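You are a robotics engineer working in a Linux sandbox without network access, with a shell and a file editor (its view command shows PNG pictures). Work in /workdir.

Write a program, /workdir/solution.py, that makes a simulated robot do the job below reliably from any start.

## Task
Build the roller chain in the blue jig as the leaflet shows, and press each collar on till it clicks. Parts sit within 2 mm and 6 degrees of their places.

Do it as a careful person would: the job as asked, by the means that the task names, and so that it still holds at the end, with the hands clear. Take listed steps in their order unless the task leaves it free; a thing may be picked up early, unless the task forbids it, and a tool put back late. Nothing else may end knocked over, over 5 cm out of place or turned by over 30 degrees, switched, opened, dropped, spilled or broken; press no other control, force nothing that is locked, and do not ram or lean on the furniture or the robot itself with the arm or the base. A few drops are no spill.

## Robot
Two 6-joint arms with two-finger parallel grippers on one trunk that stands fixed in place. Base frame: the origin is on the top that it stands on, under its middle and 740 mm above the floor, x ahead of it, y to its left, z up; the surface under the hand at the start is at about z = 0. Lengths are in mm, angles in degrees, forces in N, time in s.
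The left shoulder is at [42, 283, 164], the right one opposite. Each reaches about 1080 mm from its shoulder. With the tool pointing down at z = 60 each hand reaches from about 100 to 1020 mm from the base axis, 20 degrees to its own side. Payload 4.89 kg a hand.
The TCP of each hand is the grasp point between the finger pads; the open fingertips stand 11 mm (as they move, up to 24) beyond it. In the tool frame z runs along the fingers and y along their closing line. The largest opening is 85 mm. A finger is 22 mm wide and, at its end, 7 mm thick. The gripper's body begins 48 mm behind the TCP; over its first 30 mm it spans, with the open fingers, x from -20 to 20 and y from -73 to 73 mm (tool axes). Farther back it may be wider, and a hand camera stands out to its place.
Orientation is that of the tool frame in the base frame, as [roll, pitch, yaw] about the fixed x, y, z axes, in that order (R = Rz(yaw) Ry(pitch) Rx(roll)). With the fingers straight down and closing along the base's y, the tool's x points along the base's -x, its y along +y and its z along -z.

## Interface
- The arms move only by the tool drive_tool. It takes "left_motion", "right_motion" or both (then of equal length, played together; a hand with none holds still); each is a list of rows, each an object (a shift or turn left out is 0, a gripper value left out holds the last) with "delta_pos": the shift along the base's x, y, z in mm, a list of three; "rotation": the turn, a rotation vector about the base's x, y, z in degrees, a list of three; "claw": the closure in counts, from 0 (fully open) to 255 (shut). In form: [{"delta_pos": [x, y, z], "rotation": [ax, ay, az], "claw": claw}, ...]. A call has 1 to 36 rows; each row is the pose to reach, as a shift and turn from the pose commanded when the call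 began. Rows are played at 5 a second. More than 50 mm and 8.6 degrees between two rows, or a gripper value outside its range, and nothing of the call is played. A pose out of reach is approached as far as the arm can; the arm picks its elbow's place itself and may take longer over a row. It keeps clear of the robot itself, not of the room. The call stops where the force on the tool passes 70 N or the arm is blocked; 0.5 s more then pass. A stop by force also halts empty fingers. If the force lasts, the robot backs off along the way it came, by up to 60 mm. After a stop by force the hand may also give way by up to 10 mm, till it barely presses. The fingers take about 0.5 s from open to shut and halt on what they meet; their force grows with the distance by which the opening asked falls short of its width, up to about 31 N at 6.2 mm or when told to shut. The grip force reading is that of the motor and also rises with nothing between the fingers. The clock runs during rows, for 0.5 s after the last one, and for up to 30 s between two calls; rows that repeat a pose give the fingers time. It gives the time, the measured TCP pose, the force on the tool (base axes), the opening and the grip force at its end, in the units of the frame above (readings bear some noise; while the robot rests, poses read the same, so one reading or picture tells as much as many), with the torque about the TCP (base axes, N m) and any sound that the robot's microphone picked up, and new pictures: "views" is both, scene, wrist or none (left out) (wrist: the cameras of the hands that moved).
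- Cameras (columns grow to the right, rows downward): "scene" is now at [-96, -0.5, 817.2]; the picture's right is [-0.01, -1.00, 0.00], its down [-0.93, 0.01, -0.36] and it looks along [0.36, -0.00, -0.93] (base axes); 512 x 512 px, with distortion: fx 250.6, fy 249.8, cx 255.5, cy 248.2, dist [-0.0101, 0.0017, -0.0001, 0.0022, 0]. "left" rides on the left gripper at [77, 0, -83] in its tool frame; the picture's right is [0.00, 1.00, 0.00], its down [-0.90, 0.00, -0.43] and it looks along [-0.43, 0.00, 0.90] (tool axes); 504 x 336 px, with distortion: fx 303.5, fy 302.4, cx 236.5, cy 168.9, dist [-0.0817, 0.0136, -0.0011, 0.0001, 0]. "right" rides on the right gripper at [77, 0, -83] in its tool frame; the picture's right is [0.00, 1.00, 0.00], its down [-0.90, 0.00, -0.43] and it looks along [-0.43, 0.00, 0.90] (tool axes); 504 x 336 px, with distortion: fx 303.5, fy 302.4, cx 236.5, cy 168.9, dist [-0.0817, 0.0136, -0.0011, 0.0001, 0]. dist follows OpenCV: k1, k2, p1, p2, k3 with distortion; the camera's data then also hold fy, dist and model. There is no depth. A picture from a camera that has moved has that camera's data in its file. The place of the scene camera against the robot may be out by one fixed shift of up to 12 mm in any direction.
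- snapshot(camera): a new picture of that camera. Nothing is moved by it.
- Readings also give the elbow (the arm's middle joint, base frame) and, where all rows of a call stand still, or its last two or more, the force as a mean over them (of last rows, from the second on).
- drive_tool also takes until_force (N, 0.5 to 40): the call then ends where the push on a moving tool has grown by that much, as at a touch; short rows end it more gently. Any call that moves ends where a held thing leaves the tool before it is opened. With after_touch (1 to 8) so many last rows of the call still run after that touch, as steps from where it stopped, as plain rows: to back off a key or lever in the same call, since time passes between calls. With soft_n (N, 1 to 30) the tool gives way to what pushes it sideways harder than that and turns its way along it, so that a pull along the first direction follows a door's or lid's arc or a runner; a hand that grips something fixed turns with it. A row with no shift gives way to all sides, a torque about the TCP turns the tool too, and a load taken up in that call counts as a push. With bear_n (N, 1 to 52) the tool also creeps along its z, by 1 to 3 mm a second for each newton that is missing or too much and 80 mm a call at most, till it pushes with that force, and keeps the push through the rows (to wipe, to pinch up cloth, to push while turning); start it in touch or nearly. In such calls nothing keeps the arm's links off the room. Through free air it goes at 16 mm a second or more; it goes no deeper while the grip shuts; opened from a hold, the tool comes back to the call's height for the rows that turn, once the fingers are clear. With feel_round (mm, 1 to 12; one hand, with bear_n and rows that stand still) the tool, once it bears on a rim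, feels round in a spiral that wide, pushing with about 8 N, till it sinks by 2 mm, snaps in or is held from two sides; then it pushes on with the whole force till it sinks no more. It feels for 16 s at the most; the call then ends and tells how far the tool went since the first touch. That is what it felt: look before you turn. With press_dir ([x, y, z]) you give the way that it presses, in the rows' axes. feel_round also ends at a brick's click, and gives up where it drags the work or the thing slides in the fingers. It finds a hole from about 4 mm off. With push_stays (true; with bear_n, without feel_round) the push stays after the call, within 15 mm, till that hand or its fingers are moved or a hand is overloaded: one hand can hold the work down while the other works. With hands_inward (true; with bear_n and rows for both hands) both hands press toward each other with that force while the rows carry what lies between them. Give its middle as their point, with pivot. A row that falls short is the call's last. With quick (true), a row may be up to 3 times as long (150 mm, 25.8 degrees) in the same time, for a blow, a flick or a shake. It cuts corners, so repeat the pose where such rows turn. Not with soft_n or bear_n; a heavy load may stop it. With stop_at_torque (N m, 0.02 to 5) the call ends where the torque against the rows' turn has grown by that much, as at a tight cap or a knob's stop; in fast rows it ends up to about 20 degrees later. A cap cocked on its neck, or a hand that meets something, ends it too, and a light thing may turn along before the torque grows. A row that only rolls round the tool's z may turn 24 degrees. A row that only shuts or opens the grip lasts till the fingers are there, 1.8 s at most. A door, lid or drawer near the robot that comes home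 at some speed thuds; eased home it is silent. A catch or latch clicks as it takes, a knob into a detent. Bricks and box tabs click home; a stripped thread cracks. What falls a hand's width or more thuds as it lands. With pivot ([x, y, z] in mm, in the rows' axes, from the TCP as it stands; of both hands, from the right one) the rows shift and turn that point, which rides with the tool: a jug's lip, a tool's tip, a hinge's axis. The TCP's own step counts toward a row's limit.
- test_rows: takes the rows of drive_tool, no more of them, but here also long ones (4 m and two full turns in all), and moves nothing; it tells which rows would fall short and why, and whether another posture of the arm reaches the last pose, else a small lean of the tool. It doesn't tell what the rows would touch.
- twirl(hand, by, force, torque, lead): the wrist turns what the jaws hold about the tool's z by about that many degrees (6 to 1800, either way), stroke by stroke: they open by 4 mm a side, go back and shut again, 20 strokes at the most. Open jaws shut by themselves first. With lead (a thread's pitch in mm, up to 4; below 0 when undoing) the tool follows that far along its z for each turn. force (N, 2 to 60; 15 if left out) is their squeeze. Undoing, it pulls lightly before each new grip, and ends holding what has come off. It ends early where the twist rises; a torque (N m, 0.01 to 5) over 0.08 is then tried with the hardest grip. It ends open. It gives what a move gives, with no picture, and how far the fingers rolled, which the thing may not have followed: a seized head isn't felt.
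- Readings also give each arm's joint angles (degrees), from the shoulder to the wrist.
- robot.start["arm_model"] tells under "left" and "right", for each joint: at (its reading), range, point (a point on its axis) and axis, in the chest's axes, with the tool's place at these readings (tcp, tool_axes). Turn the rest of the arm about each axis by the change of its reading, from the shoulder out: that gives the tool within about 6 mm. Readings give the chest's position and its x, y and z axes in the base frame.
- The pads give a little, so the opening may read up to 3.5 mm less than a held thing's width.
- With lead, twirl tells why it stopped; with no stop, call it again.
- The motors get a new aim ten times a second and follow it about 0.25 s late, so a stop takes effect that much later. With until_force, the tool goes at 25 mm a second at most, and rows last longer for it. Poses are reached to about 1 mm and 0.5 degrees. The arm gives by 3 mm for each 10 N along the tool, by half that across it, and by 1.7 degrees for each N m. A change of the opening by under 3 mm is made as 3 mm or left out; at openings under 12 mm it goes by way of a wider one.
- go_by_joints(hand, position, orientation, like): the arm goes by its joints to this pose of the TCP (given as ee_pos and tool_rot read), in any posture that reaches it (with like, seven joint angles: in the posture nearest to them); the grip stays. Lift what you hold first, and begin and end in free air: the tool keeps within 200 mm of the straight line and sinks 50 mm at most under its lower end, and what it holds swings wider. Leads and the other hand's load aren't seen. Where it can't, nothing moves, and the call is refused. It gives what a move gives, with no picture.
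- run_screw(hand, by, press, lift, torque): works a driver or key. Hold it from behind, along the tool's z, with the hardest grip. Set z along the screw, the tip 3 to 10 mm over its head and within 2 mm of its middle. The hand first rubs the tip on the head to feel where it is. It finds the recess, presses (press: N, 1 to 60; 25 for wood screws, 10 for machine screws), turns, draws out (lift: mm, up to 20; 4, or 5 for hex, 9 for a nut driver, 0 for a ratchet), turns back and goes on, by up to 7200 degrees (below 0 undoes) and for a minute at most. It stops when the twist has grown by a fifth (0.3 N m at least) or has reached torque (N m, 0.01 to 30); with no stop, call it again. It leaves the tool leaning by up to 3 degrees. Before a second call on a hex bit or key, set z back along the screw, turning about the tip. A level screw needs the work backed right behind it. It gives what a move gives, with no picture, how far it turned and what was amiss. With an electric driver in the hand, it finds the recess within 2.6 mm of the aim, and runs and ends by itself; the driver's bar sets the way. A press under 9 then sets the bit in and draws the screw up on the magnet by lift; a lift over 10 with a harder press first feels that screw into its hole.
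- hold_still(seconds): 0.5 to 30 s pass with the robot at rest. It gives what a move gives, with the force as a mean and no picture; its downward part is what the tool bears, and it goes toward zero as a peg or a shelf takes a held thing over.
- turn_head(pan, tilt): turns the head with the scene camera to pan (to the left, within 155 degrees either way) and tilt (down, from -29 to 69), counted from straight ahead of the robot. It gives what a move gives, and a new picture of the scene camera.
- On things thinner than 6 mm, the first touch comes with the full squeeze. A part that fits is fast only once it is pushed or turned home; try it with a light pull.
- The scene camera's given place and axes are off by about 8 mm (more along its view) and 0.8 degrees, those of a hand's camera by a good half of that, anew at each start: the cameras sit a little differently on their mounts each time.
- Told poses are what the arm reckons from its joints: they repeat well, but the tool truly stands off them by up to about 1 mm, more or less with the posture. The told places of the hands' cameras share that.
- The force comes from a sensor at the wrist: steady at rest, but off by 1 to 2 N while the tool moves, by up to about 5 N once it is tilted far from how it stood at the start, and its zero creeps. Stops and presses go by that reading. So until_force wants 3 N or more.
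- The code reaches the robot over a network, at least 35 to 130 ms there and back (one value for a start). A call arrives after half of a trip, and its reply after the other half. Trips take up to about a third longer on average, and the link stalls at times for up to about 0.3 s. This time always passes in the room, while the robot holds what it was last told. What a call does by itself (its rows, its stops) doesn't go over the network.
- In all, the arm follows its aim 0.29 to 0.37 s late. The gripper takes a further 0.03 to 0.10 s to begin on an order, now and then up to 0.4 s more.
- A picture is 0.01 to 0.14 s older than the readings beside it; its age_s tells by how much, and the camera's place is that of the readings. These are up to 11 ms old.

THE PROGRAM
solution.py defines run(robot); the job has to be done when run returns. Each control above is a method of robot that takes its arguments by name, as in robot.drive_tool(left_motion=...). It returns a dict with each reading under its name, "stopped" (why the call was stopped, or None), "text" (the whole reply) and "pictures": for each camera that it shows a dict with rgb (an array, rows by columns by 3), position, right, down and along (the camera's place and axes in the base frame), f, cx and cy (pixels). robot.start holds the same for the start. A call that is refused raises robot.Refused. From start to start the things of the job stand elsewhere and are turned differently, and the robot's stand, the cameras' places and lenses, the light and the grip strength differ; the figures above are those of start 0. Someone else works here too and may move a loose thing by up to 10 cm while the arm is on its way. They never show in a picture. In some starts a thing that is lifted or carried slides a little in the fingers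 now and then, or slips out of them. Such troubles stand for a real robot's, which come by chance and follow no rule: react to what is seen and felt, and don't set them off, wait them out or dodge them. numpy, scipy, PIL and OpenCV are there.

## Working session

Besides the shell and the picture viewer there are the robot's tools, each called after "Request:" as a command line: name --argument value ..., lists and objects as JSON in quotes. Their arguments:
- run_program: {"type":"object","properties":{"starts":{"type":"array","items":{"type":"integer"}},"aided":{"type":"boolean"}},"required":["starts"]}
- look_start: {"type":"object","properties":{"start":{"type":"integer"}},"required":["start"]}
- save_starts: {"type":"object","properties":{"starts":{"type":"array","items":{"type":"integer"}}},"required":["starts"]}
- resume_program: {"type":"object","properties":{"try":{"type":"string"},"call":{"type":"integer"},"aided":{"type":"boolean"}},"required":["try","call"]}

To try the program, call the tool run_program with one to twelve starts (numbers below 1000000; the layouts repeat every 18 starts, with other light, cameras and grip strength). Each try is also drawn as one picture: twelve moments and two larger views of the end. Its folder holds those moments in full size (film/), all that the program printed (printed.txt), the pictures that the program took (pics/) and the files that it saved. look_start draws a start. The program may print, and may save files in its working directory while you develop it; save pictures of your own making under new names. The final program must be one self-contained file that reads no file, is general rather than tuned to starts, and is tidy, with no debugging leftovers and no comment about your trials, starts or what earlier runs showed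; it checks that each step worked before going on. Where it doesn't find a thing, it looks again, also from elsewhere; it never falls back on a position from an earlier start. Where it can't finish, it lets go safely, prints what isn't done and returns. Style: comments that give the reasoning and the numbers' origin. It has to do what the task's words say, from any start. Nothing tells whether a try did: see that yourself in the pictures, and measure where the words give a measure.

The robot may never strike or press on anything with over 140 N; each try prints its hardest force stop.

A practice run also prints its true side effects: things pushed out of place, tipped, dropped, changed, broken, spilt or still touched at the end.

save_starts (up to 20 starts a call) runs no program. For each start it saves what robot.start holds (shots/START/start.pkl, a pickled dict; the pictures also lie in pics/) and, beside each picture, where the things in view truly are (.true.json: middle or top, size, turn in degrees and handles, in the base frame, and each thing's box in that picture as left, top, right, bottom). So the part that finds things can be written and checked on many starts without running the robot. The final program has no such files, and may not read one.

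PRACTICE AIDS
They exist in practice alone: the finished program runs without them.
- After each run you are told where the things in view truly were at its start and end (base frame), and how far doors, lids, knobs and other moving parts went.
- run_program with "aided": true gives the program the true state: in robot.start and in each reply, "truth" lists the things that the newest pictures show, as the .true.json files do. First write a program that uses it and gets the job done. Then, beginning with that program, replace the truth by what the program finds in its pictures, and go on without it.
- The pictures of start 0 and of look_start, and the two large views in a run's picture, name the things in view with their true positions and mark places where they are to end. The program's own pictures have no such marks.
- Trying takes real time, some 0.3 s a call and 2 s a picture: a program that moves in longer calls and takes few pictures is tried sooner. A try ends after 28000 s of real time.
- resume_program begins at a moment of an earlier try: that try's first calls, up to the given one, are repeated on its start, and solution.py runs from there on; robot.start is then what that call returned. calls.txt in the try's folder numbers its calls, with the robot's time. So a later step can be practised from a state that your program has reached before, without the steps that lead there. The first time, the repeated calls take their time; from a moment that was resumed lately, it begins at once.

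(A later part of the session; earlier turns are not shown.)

View /workdir/v/a.png

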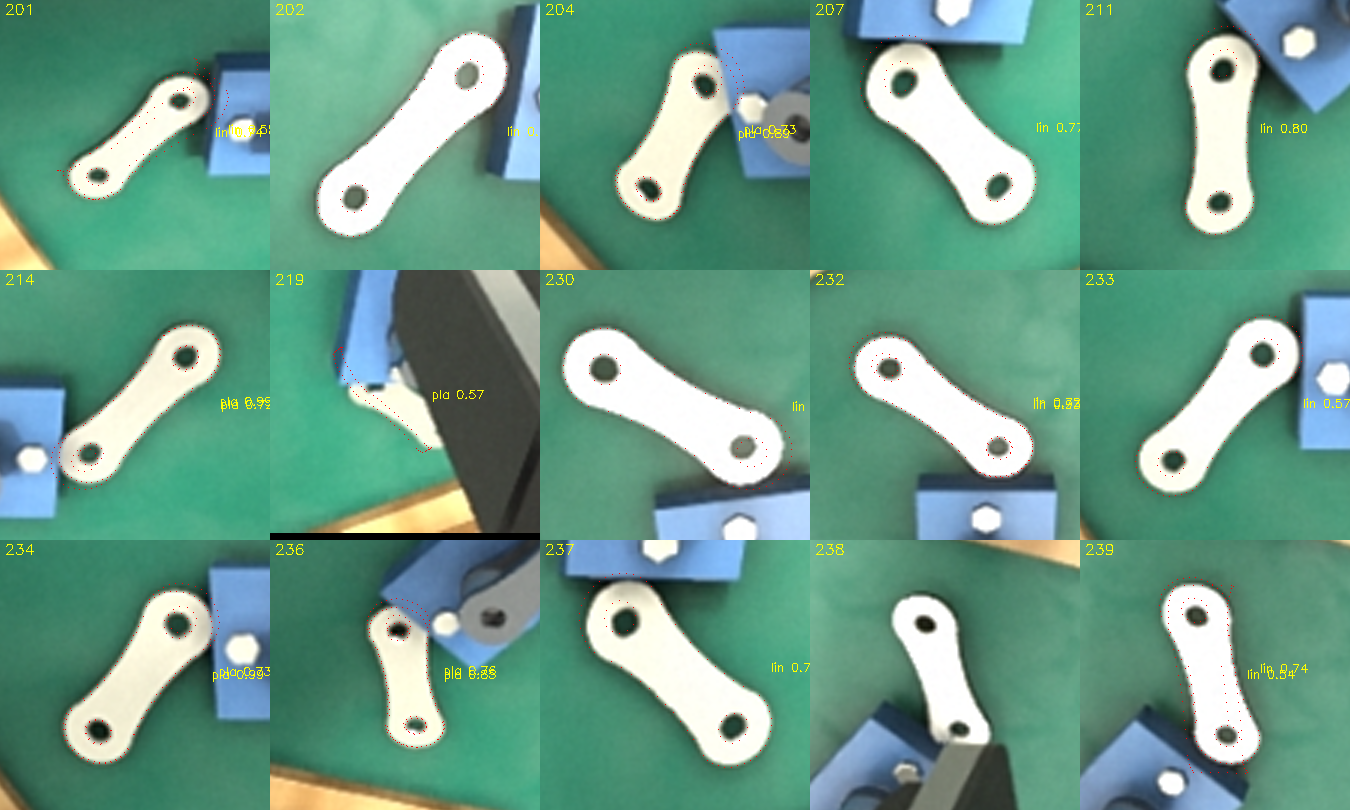

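```bash
cd /workdir && cp -r src src_bak8 && wc -l src/*.py && cat src/d_find.py
```

```text
    72 src/a_head.py
   162 src/b_shapes.py
   238 src/c_picture.py
    68 src/collect.py
   274 src/d_find.py
   122 src/e_arm.py
   270 src/f_bench.py
   187 src/g_motion.py
   167 src/h_grasp.py
   555 src/i_job.py
    84 src/z_dev.py
  2199 total
# ---------------------------------------------------------------------------------------------
# Finding the jig and the parts
# ---------------------------------------------------------------------------------------------

def grid_points(xs, ys, z):
    x, y = np.meshgrid(xs, ys, indexing="ij")
    return np.stack([x, y, np.full_like(x, z)], -1)


def disc(radius):
    return cv2.getStructuringElement(cv2.MORPH_ELLIPSE, (2 * radius + 1, 2 * radius + 1))


def balance(pictures):
    """Sets a camera's gains by the mat, the commonest colour on the bench; a camera's cast may be strong."""
    points = grid_points(np.arange(100, 430, 6.0), np.arange(-450, 250, 6.0), 0.0).reshape(-1, 3)
    seen = mat = np.concatenate([picture.at(picture.raw, points)[picture.shows(points)] for picture in pictures])
    for _ in range(3):
        miss = abs(chroma_of(seen) - np.median(chroma_of(mat), axis=0)).max(1)
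        mat = seen[miss <= np.quantile(miss, 0.4)]
    pictures[0].camera.gains = np.float32((42, 90, 73)) / np.median(mat, axis=0)


def find_slab(picture, colour, half, top):
    """The x, y and yaw of the patch of that colour which best has that size at that height, or None."""
    points = grid_points(np.arange(50, 600, 2.0), np.arange(-680, 400, 2.0), top)
    patches = picture.sample(picture.colour(colour), picture.pixels(points)) > 0.5
    patches[patches] = picture.shows(points[patches])
    # Close the gaps that parts lying on it leave.
    labels, count = ndimage.label(ndimage.binary_closing(patches, iterations=3))
    best, least = None, 0.35
    for label in 1 + np.argsort(np.bincount(labels.ravel(), minlength=2)[1:])[::-1][:min(count, 8)]:
        middle, sides, angle = cv2.minAreaRect(points[labels == label][:, :2].astype(np.float32))
        # A side face adds up to 10 mm to the width, hence the looser measure across.
        wrong = abs(max(sides) / (2 * half[0]) - 1) + 0.4 * abs(min(sides) / (2 * half[1]) - 1)
        if wrong < least:
            best, least = (*middle, wrap(angle + (90 if sides[1] > sides[0] else 0) - 90, 180) + 90), wrong
    return best


def calibrate(pictures, jig):
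    """Fits the camera's mounting error and the jig's place to pictures of the jig from one hand.

    Gives the jig as this arm reckons it, and how well the pictures agree.
    """
    camera = pictures[0].camera
    balance(pictures)

    def outline_of(outline):
        def trial(values):
            camera.set_error(values[3:])
            return placed(outline, *frame_at(values))
        return trial

    # The scene camera may have put the jig 25 mm out, so first try at which shift it is blue within and not without.
    patches = [picture.patches("blue") for picture in pictures]
    shifts = grid_points(np.arange(-36, 37, 3.0), np.arange(-36, 37, 3.0), 0.0).reshape(-1, 3)
    inside, outside = (shifts[:, None] + placed(rectangle(JIG_HALF, JIG_TOP, by), *jig)[:, 0] for by in (6, -8))
    match = 0.0
    for picture, patch in zip(pictures, patches):
        contrast = picture.sample(patch, picture.pixels(inside)) - picture.sample(patch, picture.pixels(outside))
        match += np.average(contrast, axis=1, weights=picture.shows(inside) * picture.shows(outside) + 1e-6)
    spread = np.array([10, 10, 2, 5, 5, 5, 0.5, 0.5, 0.5])
    values = np.r_[(jig[0] + shifts[match.argmax()])[:2], bearing(jig[1][:, 0]), np.zeros(6)]
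    # The hand camera's told place puts it up to 30 pixels out.
    values = fit(pictures, outline_of(JIG_RIM), values, spread, (30, 20, 12, 8), patches)
    values = fit(pictures, outline_of(JIG_RIM), values, spread, (8, 5))
    whole = np.concatenate([JIG_RIM, JIG_MARKS])
    values = fit(pictures, outline_of(whole), values, spread, (4, 3, 2, 2))
    face = placed(rectangle(JIG_HALF, JIG_TOP, 8), *frame_at(values))[:, 0]
    seen = np.concatenate([picture.at(picture.chroma, face)[picture.shows(face)] for picture in pictures])
    # The mat's redness depends on glare; the jig's doesn't.
    camera.tint = float(np.median(seen[:, 0])) + 0.35
    # The rim alone would agree with a jig that is shifted along itself, so the marks have to agree too.
    rim, marks = ([picture.support(outline[picture.shows(outline[:, 0])]) for picture in pictures]
                  for outline in (placed(JIG_RIM, *frame_at(values)), placed(JIG_MARKS, *frame_at(values))))
    return frame_at(values), min(*rim, np.median(marks))


def align(scene, jig):
    """Corrects the scene camera's told place, which puts things up to 25 mm out, by the known jig."""
    def rim(values):
        scene.camera.set_error(values)
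        return placed(JIG_RIM, *jig)

    fit([scene], rim, np.zeros(6), (7, 7, 9, 0.6, 0.6, 0.6), (12, 8, 5, 3, 2), [scene.patches("blue")])


class Plan:
    """A picture laid out flat on the bench, to be searched for round edges and faces.

    A level plane at another height shows as this plan scaled about the point under the camera.
    """

    def __init__(self, picture):
        self.picture, self.eye = picture, picture.eye
        self.step = self.eye[2] / 380  # a little finer than the pixels
        # It is centred where the camera looks, but no more than 45 degrees out.
        centre = self.eye + picture.axes[2] * self.eye[2] / max(-picture.axes[2, 2], math.sqrt(0.5))
        offsets = np.arange(-430, 430) * self.step
        self.points = grid_points(centre[0] + offsets, centre[1] + offsets, 0.0)
        self.pixels = picture.pixels(self.points)
        coarse = picture.shows(self.points[2::4, 2::4]).astype(np.uint8)
        self.shown = cv2.erode(cv2.resize(coarse, self.pixels.shape[:2], interpolation=cv2.INTER_NEAREST),
                               np.ones((7, 7), np.uint8)).astype(np.float32)
        flat = cv2.GaussianBlur(picture.sample(np.log(picture.smooth + 20), self.pixels), (0, 0), 0.7)
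        down, across = np.gradient(flat, axis=(0, 1))
        xx, yy, xy = (down * down).sum(2), (across * across).sum(2), (down * across).sum(2)
        # An edge's direction as a doubled angle, so that light on dark counts like dark on light.
        weight = self.shown / (xx + yy + 0.05 ** 2)
        self.direction = ((xx - yy) * weight, 2 * xy * weight)

    def colour(self, name):
        return self.picture.sample(self.picture.colour(name), self.pixels) * self.shown

    def scale(self, z):
        return self.eye[2] / (self.eye[2] - z)

    def lifted(self, image, z):
        """An image of the plan, moved so that each cell tells of the point at height z over it."""
        scale = self.scale(z)
        under = (self.eye[:2] - self.points[0, 0, :2]) / self.step
        matrix = np.array([[scale, 0, under[1] * (1 - scale)], [0, scale, under[0] * (1 - scale)]])
        return cv2.warpAffine(image, matrix, image.shape, flags=cv2.INTER_LINEAR | cv2.WARP_INVERSE_MAP)

    def offsets(self, z, radius):
        size = self.step / self.scale(z)
        half = int(radius / size) + 3
        return *(np.mgrid[-half:half + 1, -half:half + 1] * size), size

    def ring(self, z, radius):
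        """How much of a circle at that height is lined with edges."""
        x, y, size = self.offsets(z, radius)
        r2 = x * x + y * y + 1e-9
        weight = np.exp(-0.5 * ((np.sqrt(r2) - radius) / (0.7 * size)) ** 2)
        weight /= weight.sum()
        kernels = ((x * x - y * y) / r2 * weight, 2 * x * y / r2 * weight)
        return self.lifted(sum(cv2.filter2D(field, -1, kernel) for field, kernel in zip(self.direction, kernels)), z)

    def face(self, image, z, inner, outer):
        """The mean of an image over a flat ring at that height."""
        x, y, size = self.offsets(z, outer)
        r = np.hypot(x, y)
        kernel = ramp(outer - r, -size / 2, size / 2) * (ramp(r - inner, -size / 2, size / 2) if inner else 1)
        return self.lifted(cv2.filter2D(image, -1, kernel / kernel.sum()), z)

    def bar(self, image, z, length, width, yaw):
        """By how much an image is greater within a level bar than beside it and beyond its ends."""
        x, y, _ = self.offsets(z, length / 2 + 9)
        along, across = (abs(x * way[0] + y * way[1]) for way in (heading(yaw), heading(yaw + 90)))
        along, across = along - length / 2, across - width / 2
        within = (along < -3) & (across < -1.5)
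        beside = (along < -7) & (abs(across - 4.5) < 1.5)
        beyond = (abs(along - 6) < 2) & (across < 0)
        kernel = within / within.sum() - beside / beside.sum() - beyond / beyond.sum()
        return self.lifted(cv2.filter2D(image, -1, kernel), z)

    def peaks(self, score, least, apart, most=16):
        """The places, best first, where score is the greatest of its surroundings."""
        size = 2 * int(apart / self.step) + 1
        cells = np.argwhere((score >= least) & (score == cv2.dilate(score, np.ones((size, size), np.uint8))))
        cells = sorted(map(tuple, cells), key=lambda cell: -score[cell])[:most]
        return [(self.points[cell].copy(), float(score[cell])) for cell in cells]


# Spreads of fits: a part slides over its floor, turns on it too, or may lean on something.
SLIDING, TURNING, LEANING = (3, 3, 0, 0, 0, 0), (3, 3, 0, 0, 0, 5), (3, 3, 6, 10, 10, 5)


def find_pins(plan, floor, ground):
    """Standing pins: a steel rim on ground of that colour and a small steel disc straight over it."""
    grey, rim, top = plan.colour("grey"), floor + HEAD_TOP, floor + HEIGHT["pin"]
    head = plan.ring(rim, HEAD_RADIUS).clip(0) * plan.face(grey, rim, 4.5, 6.5)
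    tip = plan.ring(top, TIP_RADIUS).clip(0) * plan.face(grey, top, 0, 1.8)
    on_ground = ramp(plan.face(plan.colour(ground), floor, 9.5, 13), 0.1, 0.3)
    pins = []
    for place, score in plan.peaks(np.sqrt(abs(head * (tip + 0.1))) * on_ground, 0.22, 12):
        pin = fit_part([plan.picture], resting("pin", place + floor * UP), SLIDING, (2, 1.5))
        pins.append(replace(pin, score=pin.score * min(1.0, score / 0.45)))
    return pins


def find_lying(plan, kind, length, width, z, known):
    """Steel parts on their sides: grey bars that aren't known parts. A pin's head may be at either end."""
    grey, yaws = plan.colour("grey"), np.arange(0, 180, 15)
    if kind == "link":
        # Close the window, 12 mm wide, between its two plates.
        grey = cv2.morphologyEx(grey, cv2.MORPH_CLOSE, disc(round(9 / plan.step)))
    elif kind == "plate":
        # Only its upper edge shows, which is too thin for these steps of yaw.
        grey = cv2.dilate(grey, disc(round((width - HEIGHT[kind]) / 2 / plan.step)))
    scores = np.array([plan.bar(grey, z, length, width, yaw) for yaw in yaws])
    parts = []
    for place, _ in plan.peaks(cv2.GaussianBlur(scores.max(0), (0, 0), 1.0), 0.5, 25, 5):
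        row, column = np.round((place - plan.points[0, 0])[:2] / plan.step).astype(int)
        yaw = yaws[scores[:, row, column].argmax()]
        guesses = [resting(kind, place, yaw + turned, True) for turned in ((90, -90) if kind == "pin" else (-5, 0, 5))]
        if not any(other.score > 0.85 and in_line(plan.picture, guesses[0], other) for other in known):
            fits = [fit_part([plan.picture], guess, TURNING, (5, 3, 2, 1.5)) for guess in guesses]
            parts.append(max(fits, key=lambda part: part.score))
    # Half hidden, too many things look like a bar.
    return [part for part in parts if plan.picture.shows(part.body, border=8).all()]


def find_plates(plan, top):
    """Outer plates and roller links: two steel eyes a pitch apart, with steel between them."""
    picture, grey = plan.picture, plan.colour("grey")
    eye = (plan.ring(top, HOLE_RADIUS) + plan.ring(top, EYE_RADIUS)).clip(0) * plan.face(grey, top, 6, 10.5) ** 2
    eyes = [place + top * UP for place, _ in plan.peaks(eye, 0.4, 10, 30)]
    parts = []
    for a, b in combinations(eyes, 2):
        face = np.linspace(a, b, 13)[2:-2]
        if abs(gap(a, b) - PITCH) > 4.5 or picture.at(picture.colour("grey"), face).mean() < 0.7:
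            continue
        # Plates are 1.6 to 3 times as bright as the mat and yellowish, links 0.8 to 1.9 times and bluish.
        red, blue = np.median(picture.at(picture.chroma, face), axis=0) - (picture.camera.tint, 0)
        brightness = np.median(picture.at(picture.smooth, face)[:, 1]) / picture.mat_brightness
        beside = np.concatenate([face + 19 * heading(bearing(b - a) + side) for side in (90, -90)])
        on_rest = picture.at(picture.colour("wood"), beside).mean() > 0.25
        kind = "plate" if brightness + 5 * (red - blue) + 0.5 * on_rest > 1.95 else "link"
        if top < HEIGHT[kind]:
            continue
        part = fit_part([picture], resting(kind, (a + b) / 2 - HEIGHT[kind] * UP, bearing(b - a)), TURNING)
        leaning = part if part.score > 0.8 else fit_part([picture], part, LEANING, (4, 3, 2, 1.5))
        parts.append(leaning if leaning.lean > 5 else part)
    return parts


def find_brass(plan):
    """Rough places of collars, whichever way they lie: small patches of brass."""
    brass, z = plan.colour("brass"), 13.0
    score = plan.face(brass, z, 0, 8.5) - plan.face(brass + 0.5 * plan.colour("wood"), z, 13, 17)
    return [Part("collar", place + (z - HEIGHT["collar"]) * UP, np.eye(3), min(1.0, value / 0.5))
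            for place, value in plan.peaks(score, 0.25, 14)]


def find_parts(plan, on_edge=False):
    parts = [*find_pins(plan, 0.0, "mat"), *find_pins(plan, JIG_TOP, "blue"), *find_brass(plan),
             *find_plates(plan, HEIGHT["plate"]), *find_plates(plan, HEIGHT["link"]),
             *find_plates(plan, HEIGHT["link"] + JIG_TOP)]
    return [*parts, *find_lying(plan, "pin", HEIGHT["pin"], 2 * SHANK_RADIUS, 6.0, parts),
            *find_lying(plan, "link", LENGTH, HEIGHT["link"], 14.0, parts),
            *(find_lying(plan, "plate", LENGTH + 3, 10.0, 21.0, parts) if on_edge else ())]


def measure(pictures, part, floors):
    """The part as two close looks from different heights show it, on whichever floor they agree on."""
    def trials(yaw, lying, spread):
        for floor in floors:
            trial = resting(kind, np.r_[part.middle[:2], floor], yaw, lying)
            trial = trial.moved((sight * (trial.middle[2] - part.middle[2]) / sight[2]) * (1, 1, 0))
            yield fit_part(pictures, trial, spread, (6, 4, 3, 2, 1.5))

    kind, sight, yaw = part.kind, part.middle - pictures[-1].eye, bearing(part.axes[:, 0])
    spread = SLIDING if kind in ROUND and not part.lying else TURNING
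    best = max(trials(yaw, part.lying, spread), key=lambda trial: trial.score)
    others = []
    if best.score < 0.8 and kind == "collar":
        others = [trial for yaw in range(0, 180, 20) for trial in trials(yaw, True, (3, 3, 0, 0, 0, 10))]
    elif best.score < 0.8 and kind != "pin":
        # A roll changes the outline so little that a fit finds it only from near by.
        starts = [best, *(part.moved(0, roll * part.axes[:, 0]) for roll in (0, 35, -35))]
        others = [fit_part(pictures, start, LEANING, (8, 6, 4, 3, 2, 1.5)) for start in starts]
    return max([best, *others], key=lambda trial: trial.score)


def in_line(picture, part, other):
    """Whether the picture shows the two at one spot, as one part taken for two heights would be."""
    if part.kind != other.kind and (part.kind in ROUND or other.kind in ROUND):
        return False
    a, b = ((each.middle if part.lying or other.lying else each.top) - picture.eye for each in (part, other))
    return np.linalg.norm(np.cross(a, b)) < 11 * np.linalg.norm(a)
```

```bash
cd /workdir && cat src/a_head.py src/b_shapes.py src/c_picture.py
```

```text
"""Builds the roller chain of the leaflet in the blue jig.

The leaflet's steps: four pins head down into the pockets, two outer plates over pins 1-2 and 3-4,
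three roller links (post to pin 1, pins 2-3, pin 4 to post), two more outer plates, four collars.

The holes forgive about 2 mm, while a hand camera's told place is 5 mm out. So each hand first
calibrates its camera on the jig. Parts are then found by their flat top faces (their sides only
mirror the mat), measured again close up, measured in the fingers, set down by feel and checked.
Lengths are in mm, angles in degrees, forces in N.
"""
import math
from collections import Counter
from contextlib import suppress
from copy import copy
from dataclasses import dataclass, replace
from functools import cache, cached_property
from itertools import combinations, pairwise, product

import cv2
import numpy as np
from scipy import ndimage
from scipy.linalg import null_space
from scipy.sparse.csgraph import dijkstra
from scipy.spatial.transform import Rotation

# Sizes, measured with the calibrated hand cameras; the pitch is on the jig's label.
PITCH = 50.0
JIG_HALF = (160.2, 26.0)
JIG_TOP = 14.0
POCKET_RADIUS, POCKET_FLOOR = 7.55, 10.2
POST_X, WASHER_RADIUS, POST_TOP = 125.0, 10.0, 32.4
HEAD_RADIUS, HEAD_TOP, SHANK_RADIUS, TIP_RADIUS = 7.0, 3.6, 4.0, 2.6
EYE_RADIUS, HOLE_RADIUS, WAIST = 12.0, 4.55, 8.65
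LENGTH = PITCH + 2 * EYE_RADIUS
COLLAR_RADIUS, BORE_RADIUS = 8.5, 4.4
HEIGHT = {"pin": 44.3, "plate": 4.3, "link": 20.3, "collar": 9.0}
ROUND = ("pin", "collar")
POCKETS = (-75.0, -25.0, 25.0, 75.0)
# The plates lie across the two rails of a wooden rest. A white board and a red fence stand about too.
REST_HALF, REST_BASE, REST_TOP = (88.0, 42.0), 8.0, 16.0
RAIL_HALF, RAIL_Y = (84.0, 3.0), 13.0
BOARD_HALF, BOARD_TOP = (75.0, 42.0), 12.0
FENCE_TOP = 42.0

UP = np.array([0.0, 0.0, 1.0])


def turn(axis, degrees):
    return Rotation.from_rotvec(np.radians(degrees) * np.asarray(axis, float)).as_matrix()


def heading(degrees):
    return np.array([math.cos(math.radians(degrees)), math.sin(math.radians(degrees)), 0.0])


def bearing(vector):
    return math.degrees(math.atan2(vector[1], vector[0]))


def wrap(angle, period=360.0):
    return (angle + period / 2) % period - period / 2


def ramp(values, zero, one):
    return np.clip((values - zero) / (one - zero), 0.0, 1.0)


def gap(a, b):
    """Distance between two places, seen from above."""
    return math.hypot(a[0] - b[0], a[1] - b[1])


# ---------------------------------------------------------------------------------------------
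# Shapes. An outline is an array of edge points, each with its tangent: shape (n, 2, 3).
# ---------------------------------------------------------------------------------------------

def arc(x, z, radius, count, start=0.0, span=360.0):
    angles = np.radians(start + span * (np.arange(count) + 0.5) / count)
    cos, sin, flat = np.cos(angles), np.sin(angles), np.zeros(count)
    return np.stack([np.c_[x + radius * cos, radius * sin, flat + z], np.c_[-sin, cos, flat]], axis=1)


def segment(a, b, count):
    a, b = np.array(a, float), np.array(b, float)
    points = a + (b - a) * (np.arange(count)[:, None] + 0.5) / count
    return np.stack([points, np.tile((b - a) / np.linalg.norm(b - a), (count, 1))], axis=1)


def placed(outline, origin, axes):
    result = outline @ axes.T
    result[:, 0] += origin
    return result


def plate_contour():
    """Round an outer plate or a roller link, anticlockwise: two eyes, and a waist that bows in by 1.8 mm."""
    x = np.linspace(18, -18, 11)
    bow = 1.8 / 18 ** 2
    waist = np.stack([np.c_[x, WAIST + bow * x * x, 0 * x], np.c_[0 * x - 1, -2 * bow * x, 0 * x]], axis=1)
    half = np.concatenate([arc(PITCH / 2, 0, EYE_RADIUS, 20, -100, 200), waist])
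    return np.concatenate([half, half * (-1, -1, 1)])


def raised(outline, z):
    return placed(outline, z * UP, np.eye(3))


def frame_at(values):
    """The place and axes of what stands on the bench at x, y and yaw."""
    return np.array([values[0], values[1], 0.0]), turn(UP, values[2])


def corners(half, z):
    return np.array([(-1, -1, 1), (1, -1, 1), (1, 1, 1), (-1, 1, 1)]) * (*half, z)


def rectangle(half, z, inset=0.0):
    ends = corners(np.subtract(half, inset), z)
    return np.concatenate([segment(ends[k - 1], ends[k], 60 if k % 2 else 14) for k in range(4)])


# A part's frame has its origin in the middle of its underside, z up and x along its length.
CONTOUR = {"plate": plate_contour(), "link": plate_contour(), "collar": arc(0, 0, COLLAR_RADIUS, 32)}
HOLES = {kind: [arc(x, 0, HOLE_RADIUS, 12) for x in (-PITCH / 2, PITCH / 2)] for kind in ("plate", "link")}
HOLES["collar"] = [arc(0, 0, BORE_RADIUS, 12)]
OUTLINE = {kind: raised(np.concatenate([CONTOUR[kind], *HOLES[kind]]), HEIGHT[kind]) for kind in CONTOUR}
OUTLINE["pin"] = np.concatenate([arc(0, HEAD_TOP, HEAD_RADIUS, 28), arc(0, HEIGHT["pin"], TIP_RADIUS, 16)])
# Points on a part's upper face, clear of its edges, and the colour that they show.
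FACE = {"pin": arc(0, HEAD_TOP, 5.6, 24)[:, 0], "collar": arc(0, HEIGHT["collar"], 6.5, 24)[:, 0],
        **{kind: np.linspace((-15, 0, HEIGHT[kind]), (15, 0, HEIGHT[kind]), 12) for kind in ("plate", "link")}}
COLOUR = {kind: "brass" if kind == "collar" else "grey" for kind in HEIGHT}
# Rims, as x, z and radius, whose hulls make up the whole part.
PIECES = {kind: [np.concatenate([arc(*rim, 24)[:, 0] for rim in piece]) for piece in pieces] for kind, pieces in {
    "pin": [[(0, 0, HEAD_RADIUS), (0, HEAD_TOP, HEAD_RADIUS)],
            [(0, HEAD_TOP, SHANK_RADIUS), (0, 41, SHANK_RADIUS), (0, HEIGHT["pin"], TIP_RADIUS)]],
    "plate": [product((-PITCH / 2, PITCH / 2), (0, HEIGHT["plate"]), [EYE_RADIUS])],
    "link": [product((-PITCH / 2, PITCH / 2), (0, HEIGHT["link"]), [EYE_RADIUS])],
    "collar": [[(0, 0, COLLAR_RADIUS), (0, HEIGHT["collar"], COLLAR_RADIUS)]]}.items()}
JIG_RIM = rectangle(JIG_HALF, JIG_TOP)
JIG_MARKS = np.concatenate([arc(x, JIG_TOP, POCKET_RADIUS, 20) for x in POCKETS]
                           + [arc(x, JIG_TOP + HEIGHT["plate"], WASHER_RADIUS, 24) for x in (-POST_X, POST_X)])
# Points whose hulls make up the jig: the bar, then its washers, posts and bolts.
JIG_SOLIDS = [corners(JIG_HALF, JIG_TOP)] + [
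    arc(side * x, z, radius, 12)[:, 0] for side in (1, -1) for x, z, radius in (
        (POST_X, JIG_TOP + HEIGHT["plate"], WASHER_RADIUS), (POST_X, POST_TOP, SHANK_RADIUS), (150, 18.0, 6.5))]
REST_SOLIDS = [corners(REST_HALF, REST_BASE)] + [corners(RAIL_HALF, REST_TOP) + (0, y, 0) for y in (-RAIL_Y, RAIL_Y)]
BOARD_SOLIDS = [corners(BOARD_HALF, BOARD_TOP)]


@dataclass(eq=False)
class Part:
    kind: str
    origin: np.ndarray
    axes: np.ndarray
    score: float = 1.0

    @property
    def middle(self):
        return self.origin + self.axes[:, 2] * HEIGHT[self.kind] / 2

    @property
    def lean(self):
        return math.degrees(math.atan2(gap(self.axes[:, 2], UP), self.axes[2, 2]))

    @property
    def lying(self):
        return self.lean > 50

    @property
    def top(self):
        return self.origin + self.axes[:, 2] * HEIGHT[self.kind]

    @property
    def body(self):
        """Points whose hull is the part."""
        return self.origin + np.concatenate(PIECES[self.kind]) @ self.axes.T

    @property
    def floor(self):
        return float(self.body[:, 2].min())

    def meets(self, points, margin):
        """Whether any of the points is within that margin of the box round the part."""
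        local, body = (points - self.origin) @ self.axes, np.concatenate(PIECES[self.kind])
        return bool(((local > body.min(0) - margin) & (local < body.max(0) + margin)).all(1).any())

    def moved(self, shift, rotation=(0, 0, 0)):
        """The part shifted, and turned about its middle by a rotation vector."""
        axes = turn(rotation, 1.0) @ self.axes
        return replace(self, origin=self.middle + shift - axes[:, 2] * HEIGHT[self.kind] / 2, axes=axes)

    def out_of(self, origin, axes):
        """The part, given in a frame, in that frame's parent."""
        return replace(self, origin=origin + axes @ self.origin, axes=axes @ self.axes)

    def into(self, origin, axes):
        return replace(self, origin=(self.origin - origin) @ axes, axes=axes.T @ self.axes)


# The leaflet's steps, as each part's seat in the jig's frame.
SEATS = [Part(kind, np.array([x, 0.0, z]), np.eye(3)) for kind, places, z in (
    ("pin", POCKETS, POCKET_FLOOR), ("plate", (-50, 50), JIG_TOP), ("link", (-100, 0, 100), 18.2),
    ("plate", (-50, 50), 38.3), ("collar", POCKETS, 42.4)) for x in places]
NEEDED = Counter(seat.kind for seat in SEATS)


def resting(kind, place, yaw=0.0, lying=False):
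    """A part at rest with its middle over a place on its floor. A lying pin slopes from head to tip."""
    slope = math.degrees(math.atan((HEAD_RADIUS - SHANK_RADIUS) / (41 - HEAD_TOP))) if kind == "pin" else 0
    part = Part(kind, np.zeros(3), turn(UP, yaw) @ turn((1, 0, 0), 90 + slope if lying else 0))
    return part.moved(place - np.r_[part.middle[:2], part.floor])


def settled(part):
    """The part as it comes to rest when it is let go just over the mat."""
    yaw = bearing(part.axes[:, 2]) + 90 if part.lying else bearing(part.axes[:, 0])
    return resting(part.kind, part.middle * (1, 1, 0), yaw, part.lying)


def tip_reach(opening):
    """How far the fingertips stand beyond the TCP; found by touching the bench at these openings."""
    return float(np.interp(opening, (18, 32, 52, 68, 85), (24.3, 23.3, 20.5, 16.6, 10.8)))


def finger_boxes(opening):
    """Boxes round one finger in the tool frame, as (half width in x, y from, y to, z from, z to).

    They are the pad, its carrier and the linkage, which reaches the told 73 mm when open.
    """
    tip, inner = tip_reach(opening), opening / 2
    return [(11, inner, inner + 7.5, tip - 38, tip), (11, inner + 5, inner + 15, tip - 38, tip - 6),
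            (16, inner + 3, inner + 33, tip - 60, tip - 37), (20, inner + 3, 73, -80, tip - 56)]


# ---------------------------------------------------------------------------------------------
# Pictures, and fitting outlines to their edges
# ---------------------------------------------------------------------------------------------

# Where a hand camera is told to sit in the tool frame, and its right, down and along there.
CAMERA_PLACE = np.array([77.0, 0.0, -83.0])
CAMERA_AXES = np.array([[0.0, 1.0, 0.0], [-0.9026, 0.0, -0.4305], [-0.4305, 0.0, 0.9026]])


def chroma_of(rgb):
    """Log ratios red/green and blue/green, which don't depend on how bright the light is."""
    logs = np.log(rgb + 6)
    return logs[..., ::2] - logs[..., 1:2]


class Camera:
    """What is learnt of a camera: its mounting error, its channels' gains and its remaining tint to red."""

    def __init__(self):
        self.shift, self.rotation, self.gains, self.tint = np.zeros(3), np.eye(3), np.ones(3, np.float32), 0.0

    def set_error(self, error):
        self.shift, self.rotation = np.array(error[:3]), turn(error[3:], 1.0)


class Picture:
    def __init__(self, data, camera, tool=None, opening=85.0):
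        """tool is the (place, axes) of the hand that carries the camera, if one does."""
        self.data, self.camera, self.tool, self.opening = data, camera, tool, opening
        self.told_axes = np.array([data["right"], data["down"], data["along"]], float)
        self.raw = cv2.GaussianBlur(data["rgb"].astype(np.float32), (0, 0), 0.6)

    @property
    def eye(self):
        return self.data["position"] + self.camera.shift @ self.told_axes

    @property
    def axes(self):
        return self.camera.rotation @ self.told_axes

    def foreseen(self, tool, opening):
        """The same hand camera at another (place, axes) of its hand, to tell what it would show."""
        view = copy(self)
        view.data = {**self.data, "position": tool[0] + tool[1] @ CAMERA_PLACE}
        view.told_axes, view.tool, view.opening = CAMERA_AXES @ tool[1].T, tool, opening
        return view

    def pixels(self, points):
        """Projects points with OpenCV's lens model; those far outside the view get -1000."""
        local = (points - self.eye) @ self.axes.T
        depth = np.maximum(local[..., 2], 1e-3)
        x, y = local[..., 0] / depth, local[..., 1] / depth
        k1, k2, p1, p2, k3 = self.data["dist"]
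        r2 = x * x + y * y
        radial = 1 + r2 * (k1 + r2 * (k2 + r2 * k3))
        column = self.data["f"] * (x * radial + 2 * p1 * x * y + p2 * (r2 + 2 * x * x)) + self.data["cx"]
        row = self.data["fy"] * (y * radial + p1 * (r2 + 2 * y * y) + 2 * p2 * x * y) + self.data["cy"]
        return np.where(r2[..., None] < 4, np.stack([column, row], -1), -1000.0)

    def shows(self, points, border=3):
        """Whether points are inside the picture and not behind the hand's own fingers."""
        pixels = self.pixels(points)
        rows, columns = self.raw.shape[:2]
        shown = ((pixels >= border) & (pixels < (columns - border, rows - border))).all(-1)
        if self.tool is not None:
            place, axes = self.tool
            eye, rays = (self.eye - place) @ axes, (points - self.eye) @ axes + 1e-9
            for half, y0, y1, z0, z1 in finger_boxes(self.opening):
                for side in (1, -1):
                    a = ((-half, side * y0, z0) - eye) / rays
                    b = ((half, side * y1, z1) - eye) / rays
                    enters, leaves = np.minimum(a, b).max(-1), np.maximum(a, b).min(-1)
                    shown &= (enters > leaves) | (enters > 0.99)
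        return shown

    def sample(self, image, pixels, mode=cv2.INTER_LINEAR):
        return cv2.remap(image, pixels.astype(np.float32), None, mode, borderMode=cv2.BORDER_REPLICATE)

    def at(self, image, points):
        return self.sample(image, self.pixels(points)[None])[0]

    @cached_property
    def clipped(self):
        return ramp(self.raw, 225, 250)

    @cached_property
    def smooth(self):
        """The picture in balance. A clipped channel is raised to the brightest one, so that white stays white."""
        balanced = self.raw * self.camera.gains
        return balanced + self.clipped * (balanced.max(2, keepdims=True) - balanced)

    @cached_property
    def chroma(self):
        return chroma_of(self.smooth)

    @cached_property
    def mat_brightness(self):
        return float(np.average(self.smooth[..., 1], weights=self.colour("mat") + 1e-6))

    def colour(self, name):
        """How much each pixel, from 0 to 1, has that colour.

        Measured chromas: mat (-0.69, -0.2), up to (-0.35, -0.15) in glare; jig (-0.35, 0.31);
        steel and white things (0, -0.05); wood (0.23, -0.39); brass (0.2, -0.75); fence (0.5, -0.1).
        """
        red, blue = self.chroma[..., 0] - self.camera.tint, self.chroma[..., 1]
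        if name == "mat":
            return ramp(red, -0.2, -0.32) * ramp(blue, 0.06, -0.02) * ramp(blue, -0.55, -0.4)
        if name == "blue":
            return ramp(blue, 0.08, 0.2) * ramp(red, -0.05, -0.15)
        if name == "grey":
            return ramp(red, -0.42, -0.14) * ramp(red, 0.2, 0.1) * ramp(blue, 0.2, 0.1) * ramp(blue, -0.32, -0.2)
        if name == "white":
            return self.colour("grey") * ramp(self.smooth[..., 1] / self.mat_brightness, 1.0, 1.6)
        if name == "brass":
            # Where it glints, the red and green channels clip and the blue ratio shrinks.
            blue = blue - 0.3 * self.clipped[..., 0] * (1 - self.clipped[..., 2])
            return ramp(blue, -0.42, -0.6) * ramp(red, -0.2, -0.02) * ramp(self.smooth[..., 0], 28, 48)
        if name == "wood":
            return ramp(red, 0.08, 0.16) * ramp(blue, -0.18, -0.28) * ramp(blue, -0.65, -0.55)
        return ramp(red, 0.22, 0.32) * ramp(blue, -0.28, -0.2)

    def patches(self, name):
        """A colour as a picture whose edges can be fitted."""
        return cv2.GaussianBlur(100 * self.colour(name), (0, 0), 0.8)

    def edges(self, outline, reach, image=None):
        """Looks across an outline, up to reach pixels, for the strongest change of colour.

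        Gives the edge pixels, the outline's normals there and the edges' strengths (0 if unseen).
        """
        image = self.smooth if image is None else image
        pixels = self.pixels(outline[:, 0])
        along = self.pixels(outline[:, 0] + 0.1 * outline[:, 1]) - pixels
        along /= np.linalg.norm(along, axis=1, keepdims=True) + 1e-9
        normals = along[:, ::-1] * (1, -1)
        steps = np.arange(-reach - 0.5, reach + 0.51, 0.25)
        line = pixels[:, None] + normals[:, None] * steps[None, :, None]
        profile = sum(self.sample(image, line + k * along[:, None], cv2.INTER_CUBIC) for k in (-0.7, 0, 0.7)) / 3
        slope = np.linalg.norm(np.atleast_3d(profile[:, 4:] - profile[:, :-4]), axis=2)
        before, here, after, steps = slope[:, :-2], slope[:, 1:-1], slope[:, 2:], steps[3:-3]
        peaks = np.where((here >= before) & (here > after), here, 0)
        best = np.arange(len(outline)), np.argmax(peaks * np.exp(-0.7 * (steps / reach) ** 2), axis=1)
        curve = np.minimum(before[best] - 2 * here[best] + after[best], -1e-6)
        offsets = steps[best[1]] + 0.25 * np.clip(0.5 * (before[best] - after[best]) / curve, -1, 1)
        return pixels + normals * offsets[:, None], normals, peaks[best] * self.shows(outline[:, 0])

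    def support(self, outline, image=None):
        """The share of an outline's shown points that have an edge within a pixel; 1.5 for blurred patches."""
        found, _, strength = self.edges(outline, 2.5 if image is None else 3.5, image)
        miss = np.linalg.norm(found - self.pixels(outline[:, 0]), axis=1) / (1 if image is None else 1.5)
        shown = self.shows(outline[:, 0]).sum()
        return float((ramp(strength, 3, 9) * ramp(miss, 1.4, 0.7)).sum() / max(shown, len(outline) / 2))


def fit(pictures, outline_of, start, spread, reaches, images=None):
    """Moves the parameters of outline_of(parameters) until it lies on the pictures' edges.

    spread says how far each parameter may be expected to stray from its start. Edges are sought
    anew in each round, with shorter reach; the Cauchy loss disregards those of other things.
    """
    start = np.array(start, float)
    values = start.copy()
    for reach in reaches:
        outline = outline_of(values)
        found = [picture.edges(outline, reach, image)
                 for picture, image in zip(pictures, images or [None] * len(pictures))]
        weights = [ramp(strength, 3, 12) for _, _, strength in found]
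        scale = max(0.4, reach / 5)
        for _ in range(4):
            def misses(trial):
                points = outline_of(trial)[:, 0]
                return np.concatenate([((picture.pixels(points) - pixels) * normals).sum(1)
                                       for picture, (pixels, normals, _) in zip(pictures, found)])
            miss = misses(values)
            slopes = np.stack([(misses(values + 0.01 * step) - miss) / 0.01 for step in np.eye(len(values))], 1)
            weight = np.concatenate(weights) / (scale ** 2 + miss ** 2)
            prior = 1 / np.square(spread)
            values -= np.linalg.solve(slopes.T @ (slopes * weight[:, None]) + np.diag(prior),
                                      slopes.T @ (weight * miss) + prior * (values - start))
    outline_of(values)
    return values


def fit_part(pictures, part, spread, reaches=(3, 2, 1.5), axes=np.eye(3)):
    """The part where the pictures show it; spread is for its shift and its turn along axes."""
    def trial(values):
        return part.moved(axes @ values[:3], axes @ values[3:])

    def outline_of(values):
        moved = trial(values)
        return placed(outline, moved.origin, moved.axes)

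    def hues(picture):
        """A round side shows stripes of light that are stronger than its edges, but all of one hue."""
        patches = picture.patches(COLOUR[part.kind])
        return patches if part.kind in ROUND else np.dstack([picture.smooth, patches])

    images = [hues(picture) if part.lying else None for picture in pictures]
    outline = seen_outline(pictures[-1], part)
    found = trial(fit(pictures, outline_of, np.zeros(6), np.maximum(spread, 1e-3), reaches, images))
    found.score = min(picture.support(placed(seen_outline(picture, found), found.origin, found.axes), image)
                      for picture, image in zip(pictures, images))
    return found


def seen_outline(picture, part):
    """The edges to look for, in the part's frame: those of its top face, unless it lies on its side."""
    eye = (picture.eye - part.origin) @ part.axes
    if part.kind == "pin":
        return pin_outline(eye, part.lying)
    if not part.lying:
        return OUTLINE[part.kind]
    # The faces now stand upright and mirror the mat, which leaves the near half of the curved side.
    contour, height, thick = CONTOUR[part.kind], HEIGHT[part.kind], HEIGHT["plate"]
    near = contour[(np.cross(contour[:, 1], UP) * (eye - contour[:, 0])).sum(1) > 0.1 * np.linalg.norm(eye)]
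    across = contour[:, 0] @ np.cross(UP, eye)
    ends = [segment(end, end + height * UP, 6) for end in contour[[across.argmin(), across.argmax()], 0]]
    window = [raised(near[abs(near[:, 0, 0]) < 14], z) for z in (thick, height - thick) if part.kind == "link"]
    return np.concatenate([near, raised(near, height), *ends, *window])


def pin_outline(eye, lying):
    """A lying pin shows its silhouette, a standing one its tip and what the shank leaves of its head."""
    def shadow(points):
        rays = points - eye
        return (rays @ null_space(eye[None]) * (eye @ eye) / (rays @ eye)[:, None]).astype(np.float32)

    hulls = [piece[cv2.convexHull(shadow(piece), returnPoints=False)[:, 0]] for piece in PIECES["pin"]]
    outline = OUTLINE["pin"]
    if lying:
        outline = np.concatenate([segment(a, b, math.ceil(np.linalg.norm(b - a) / 2))
                                  for hull in hulls for a, b in zip(hull, np.roll(hull, 1, axis=0))])
    depths = np.array([[cv2.pointPolygonTest(flat, point, True) for point in shadow(outline[:, 0]).tolist()]
                       for flat in map(shadow, hulls)])
    return outline[depths.max(0) < 0.3 if lying else (outline[:, 0, 2] > HEAD_TOP) | (depths[1] < -0.6)]
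```

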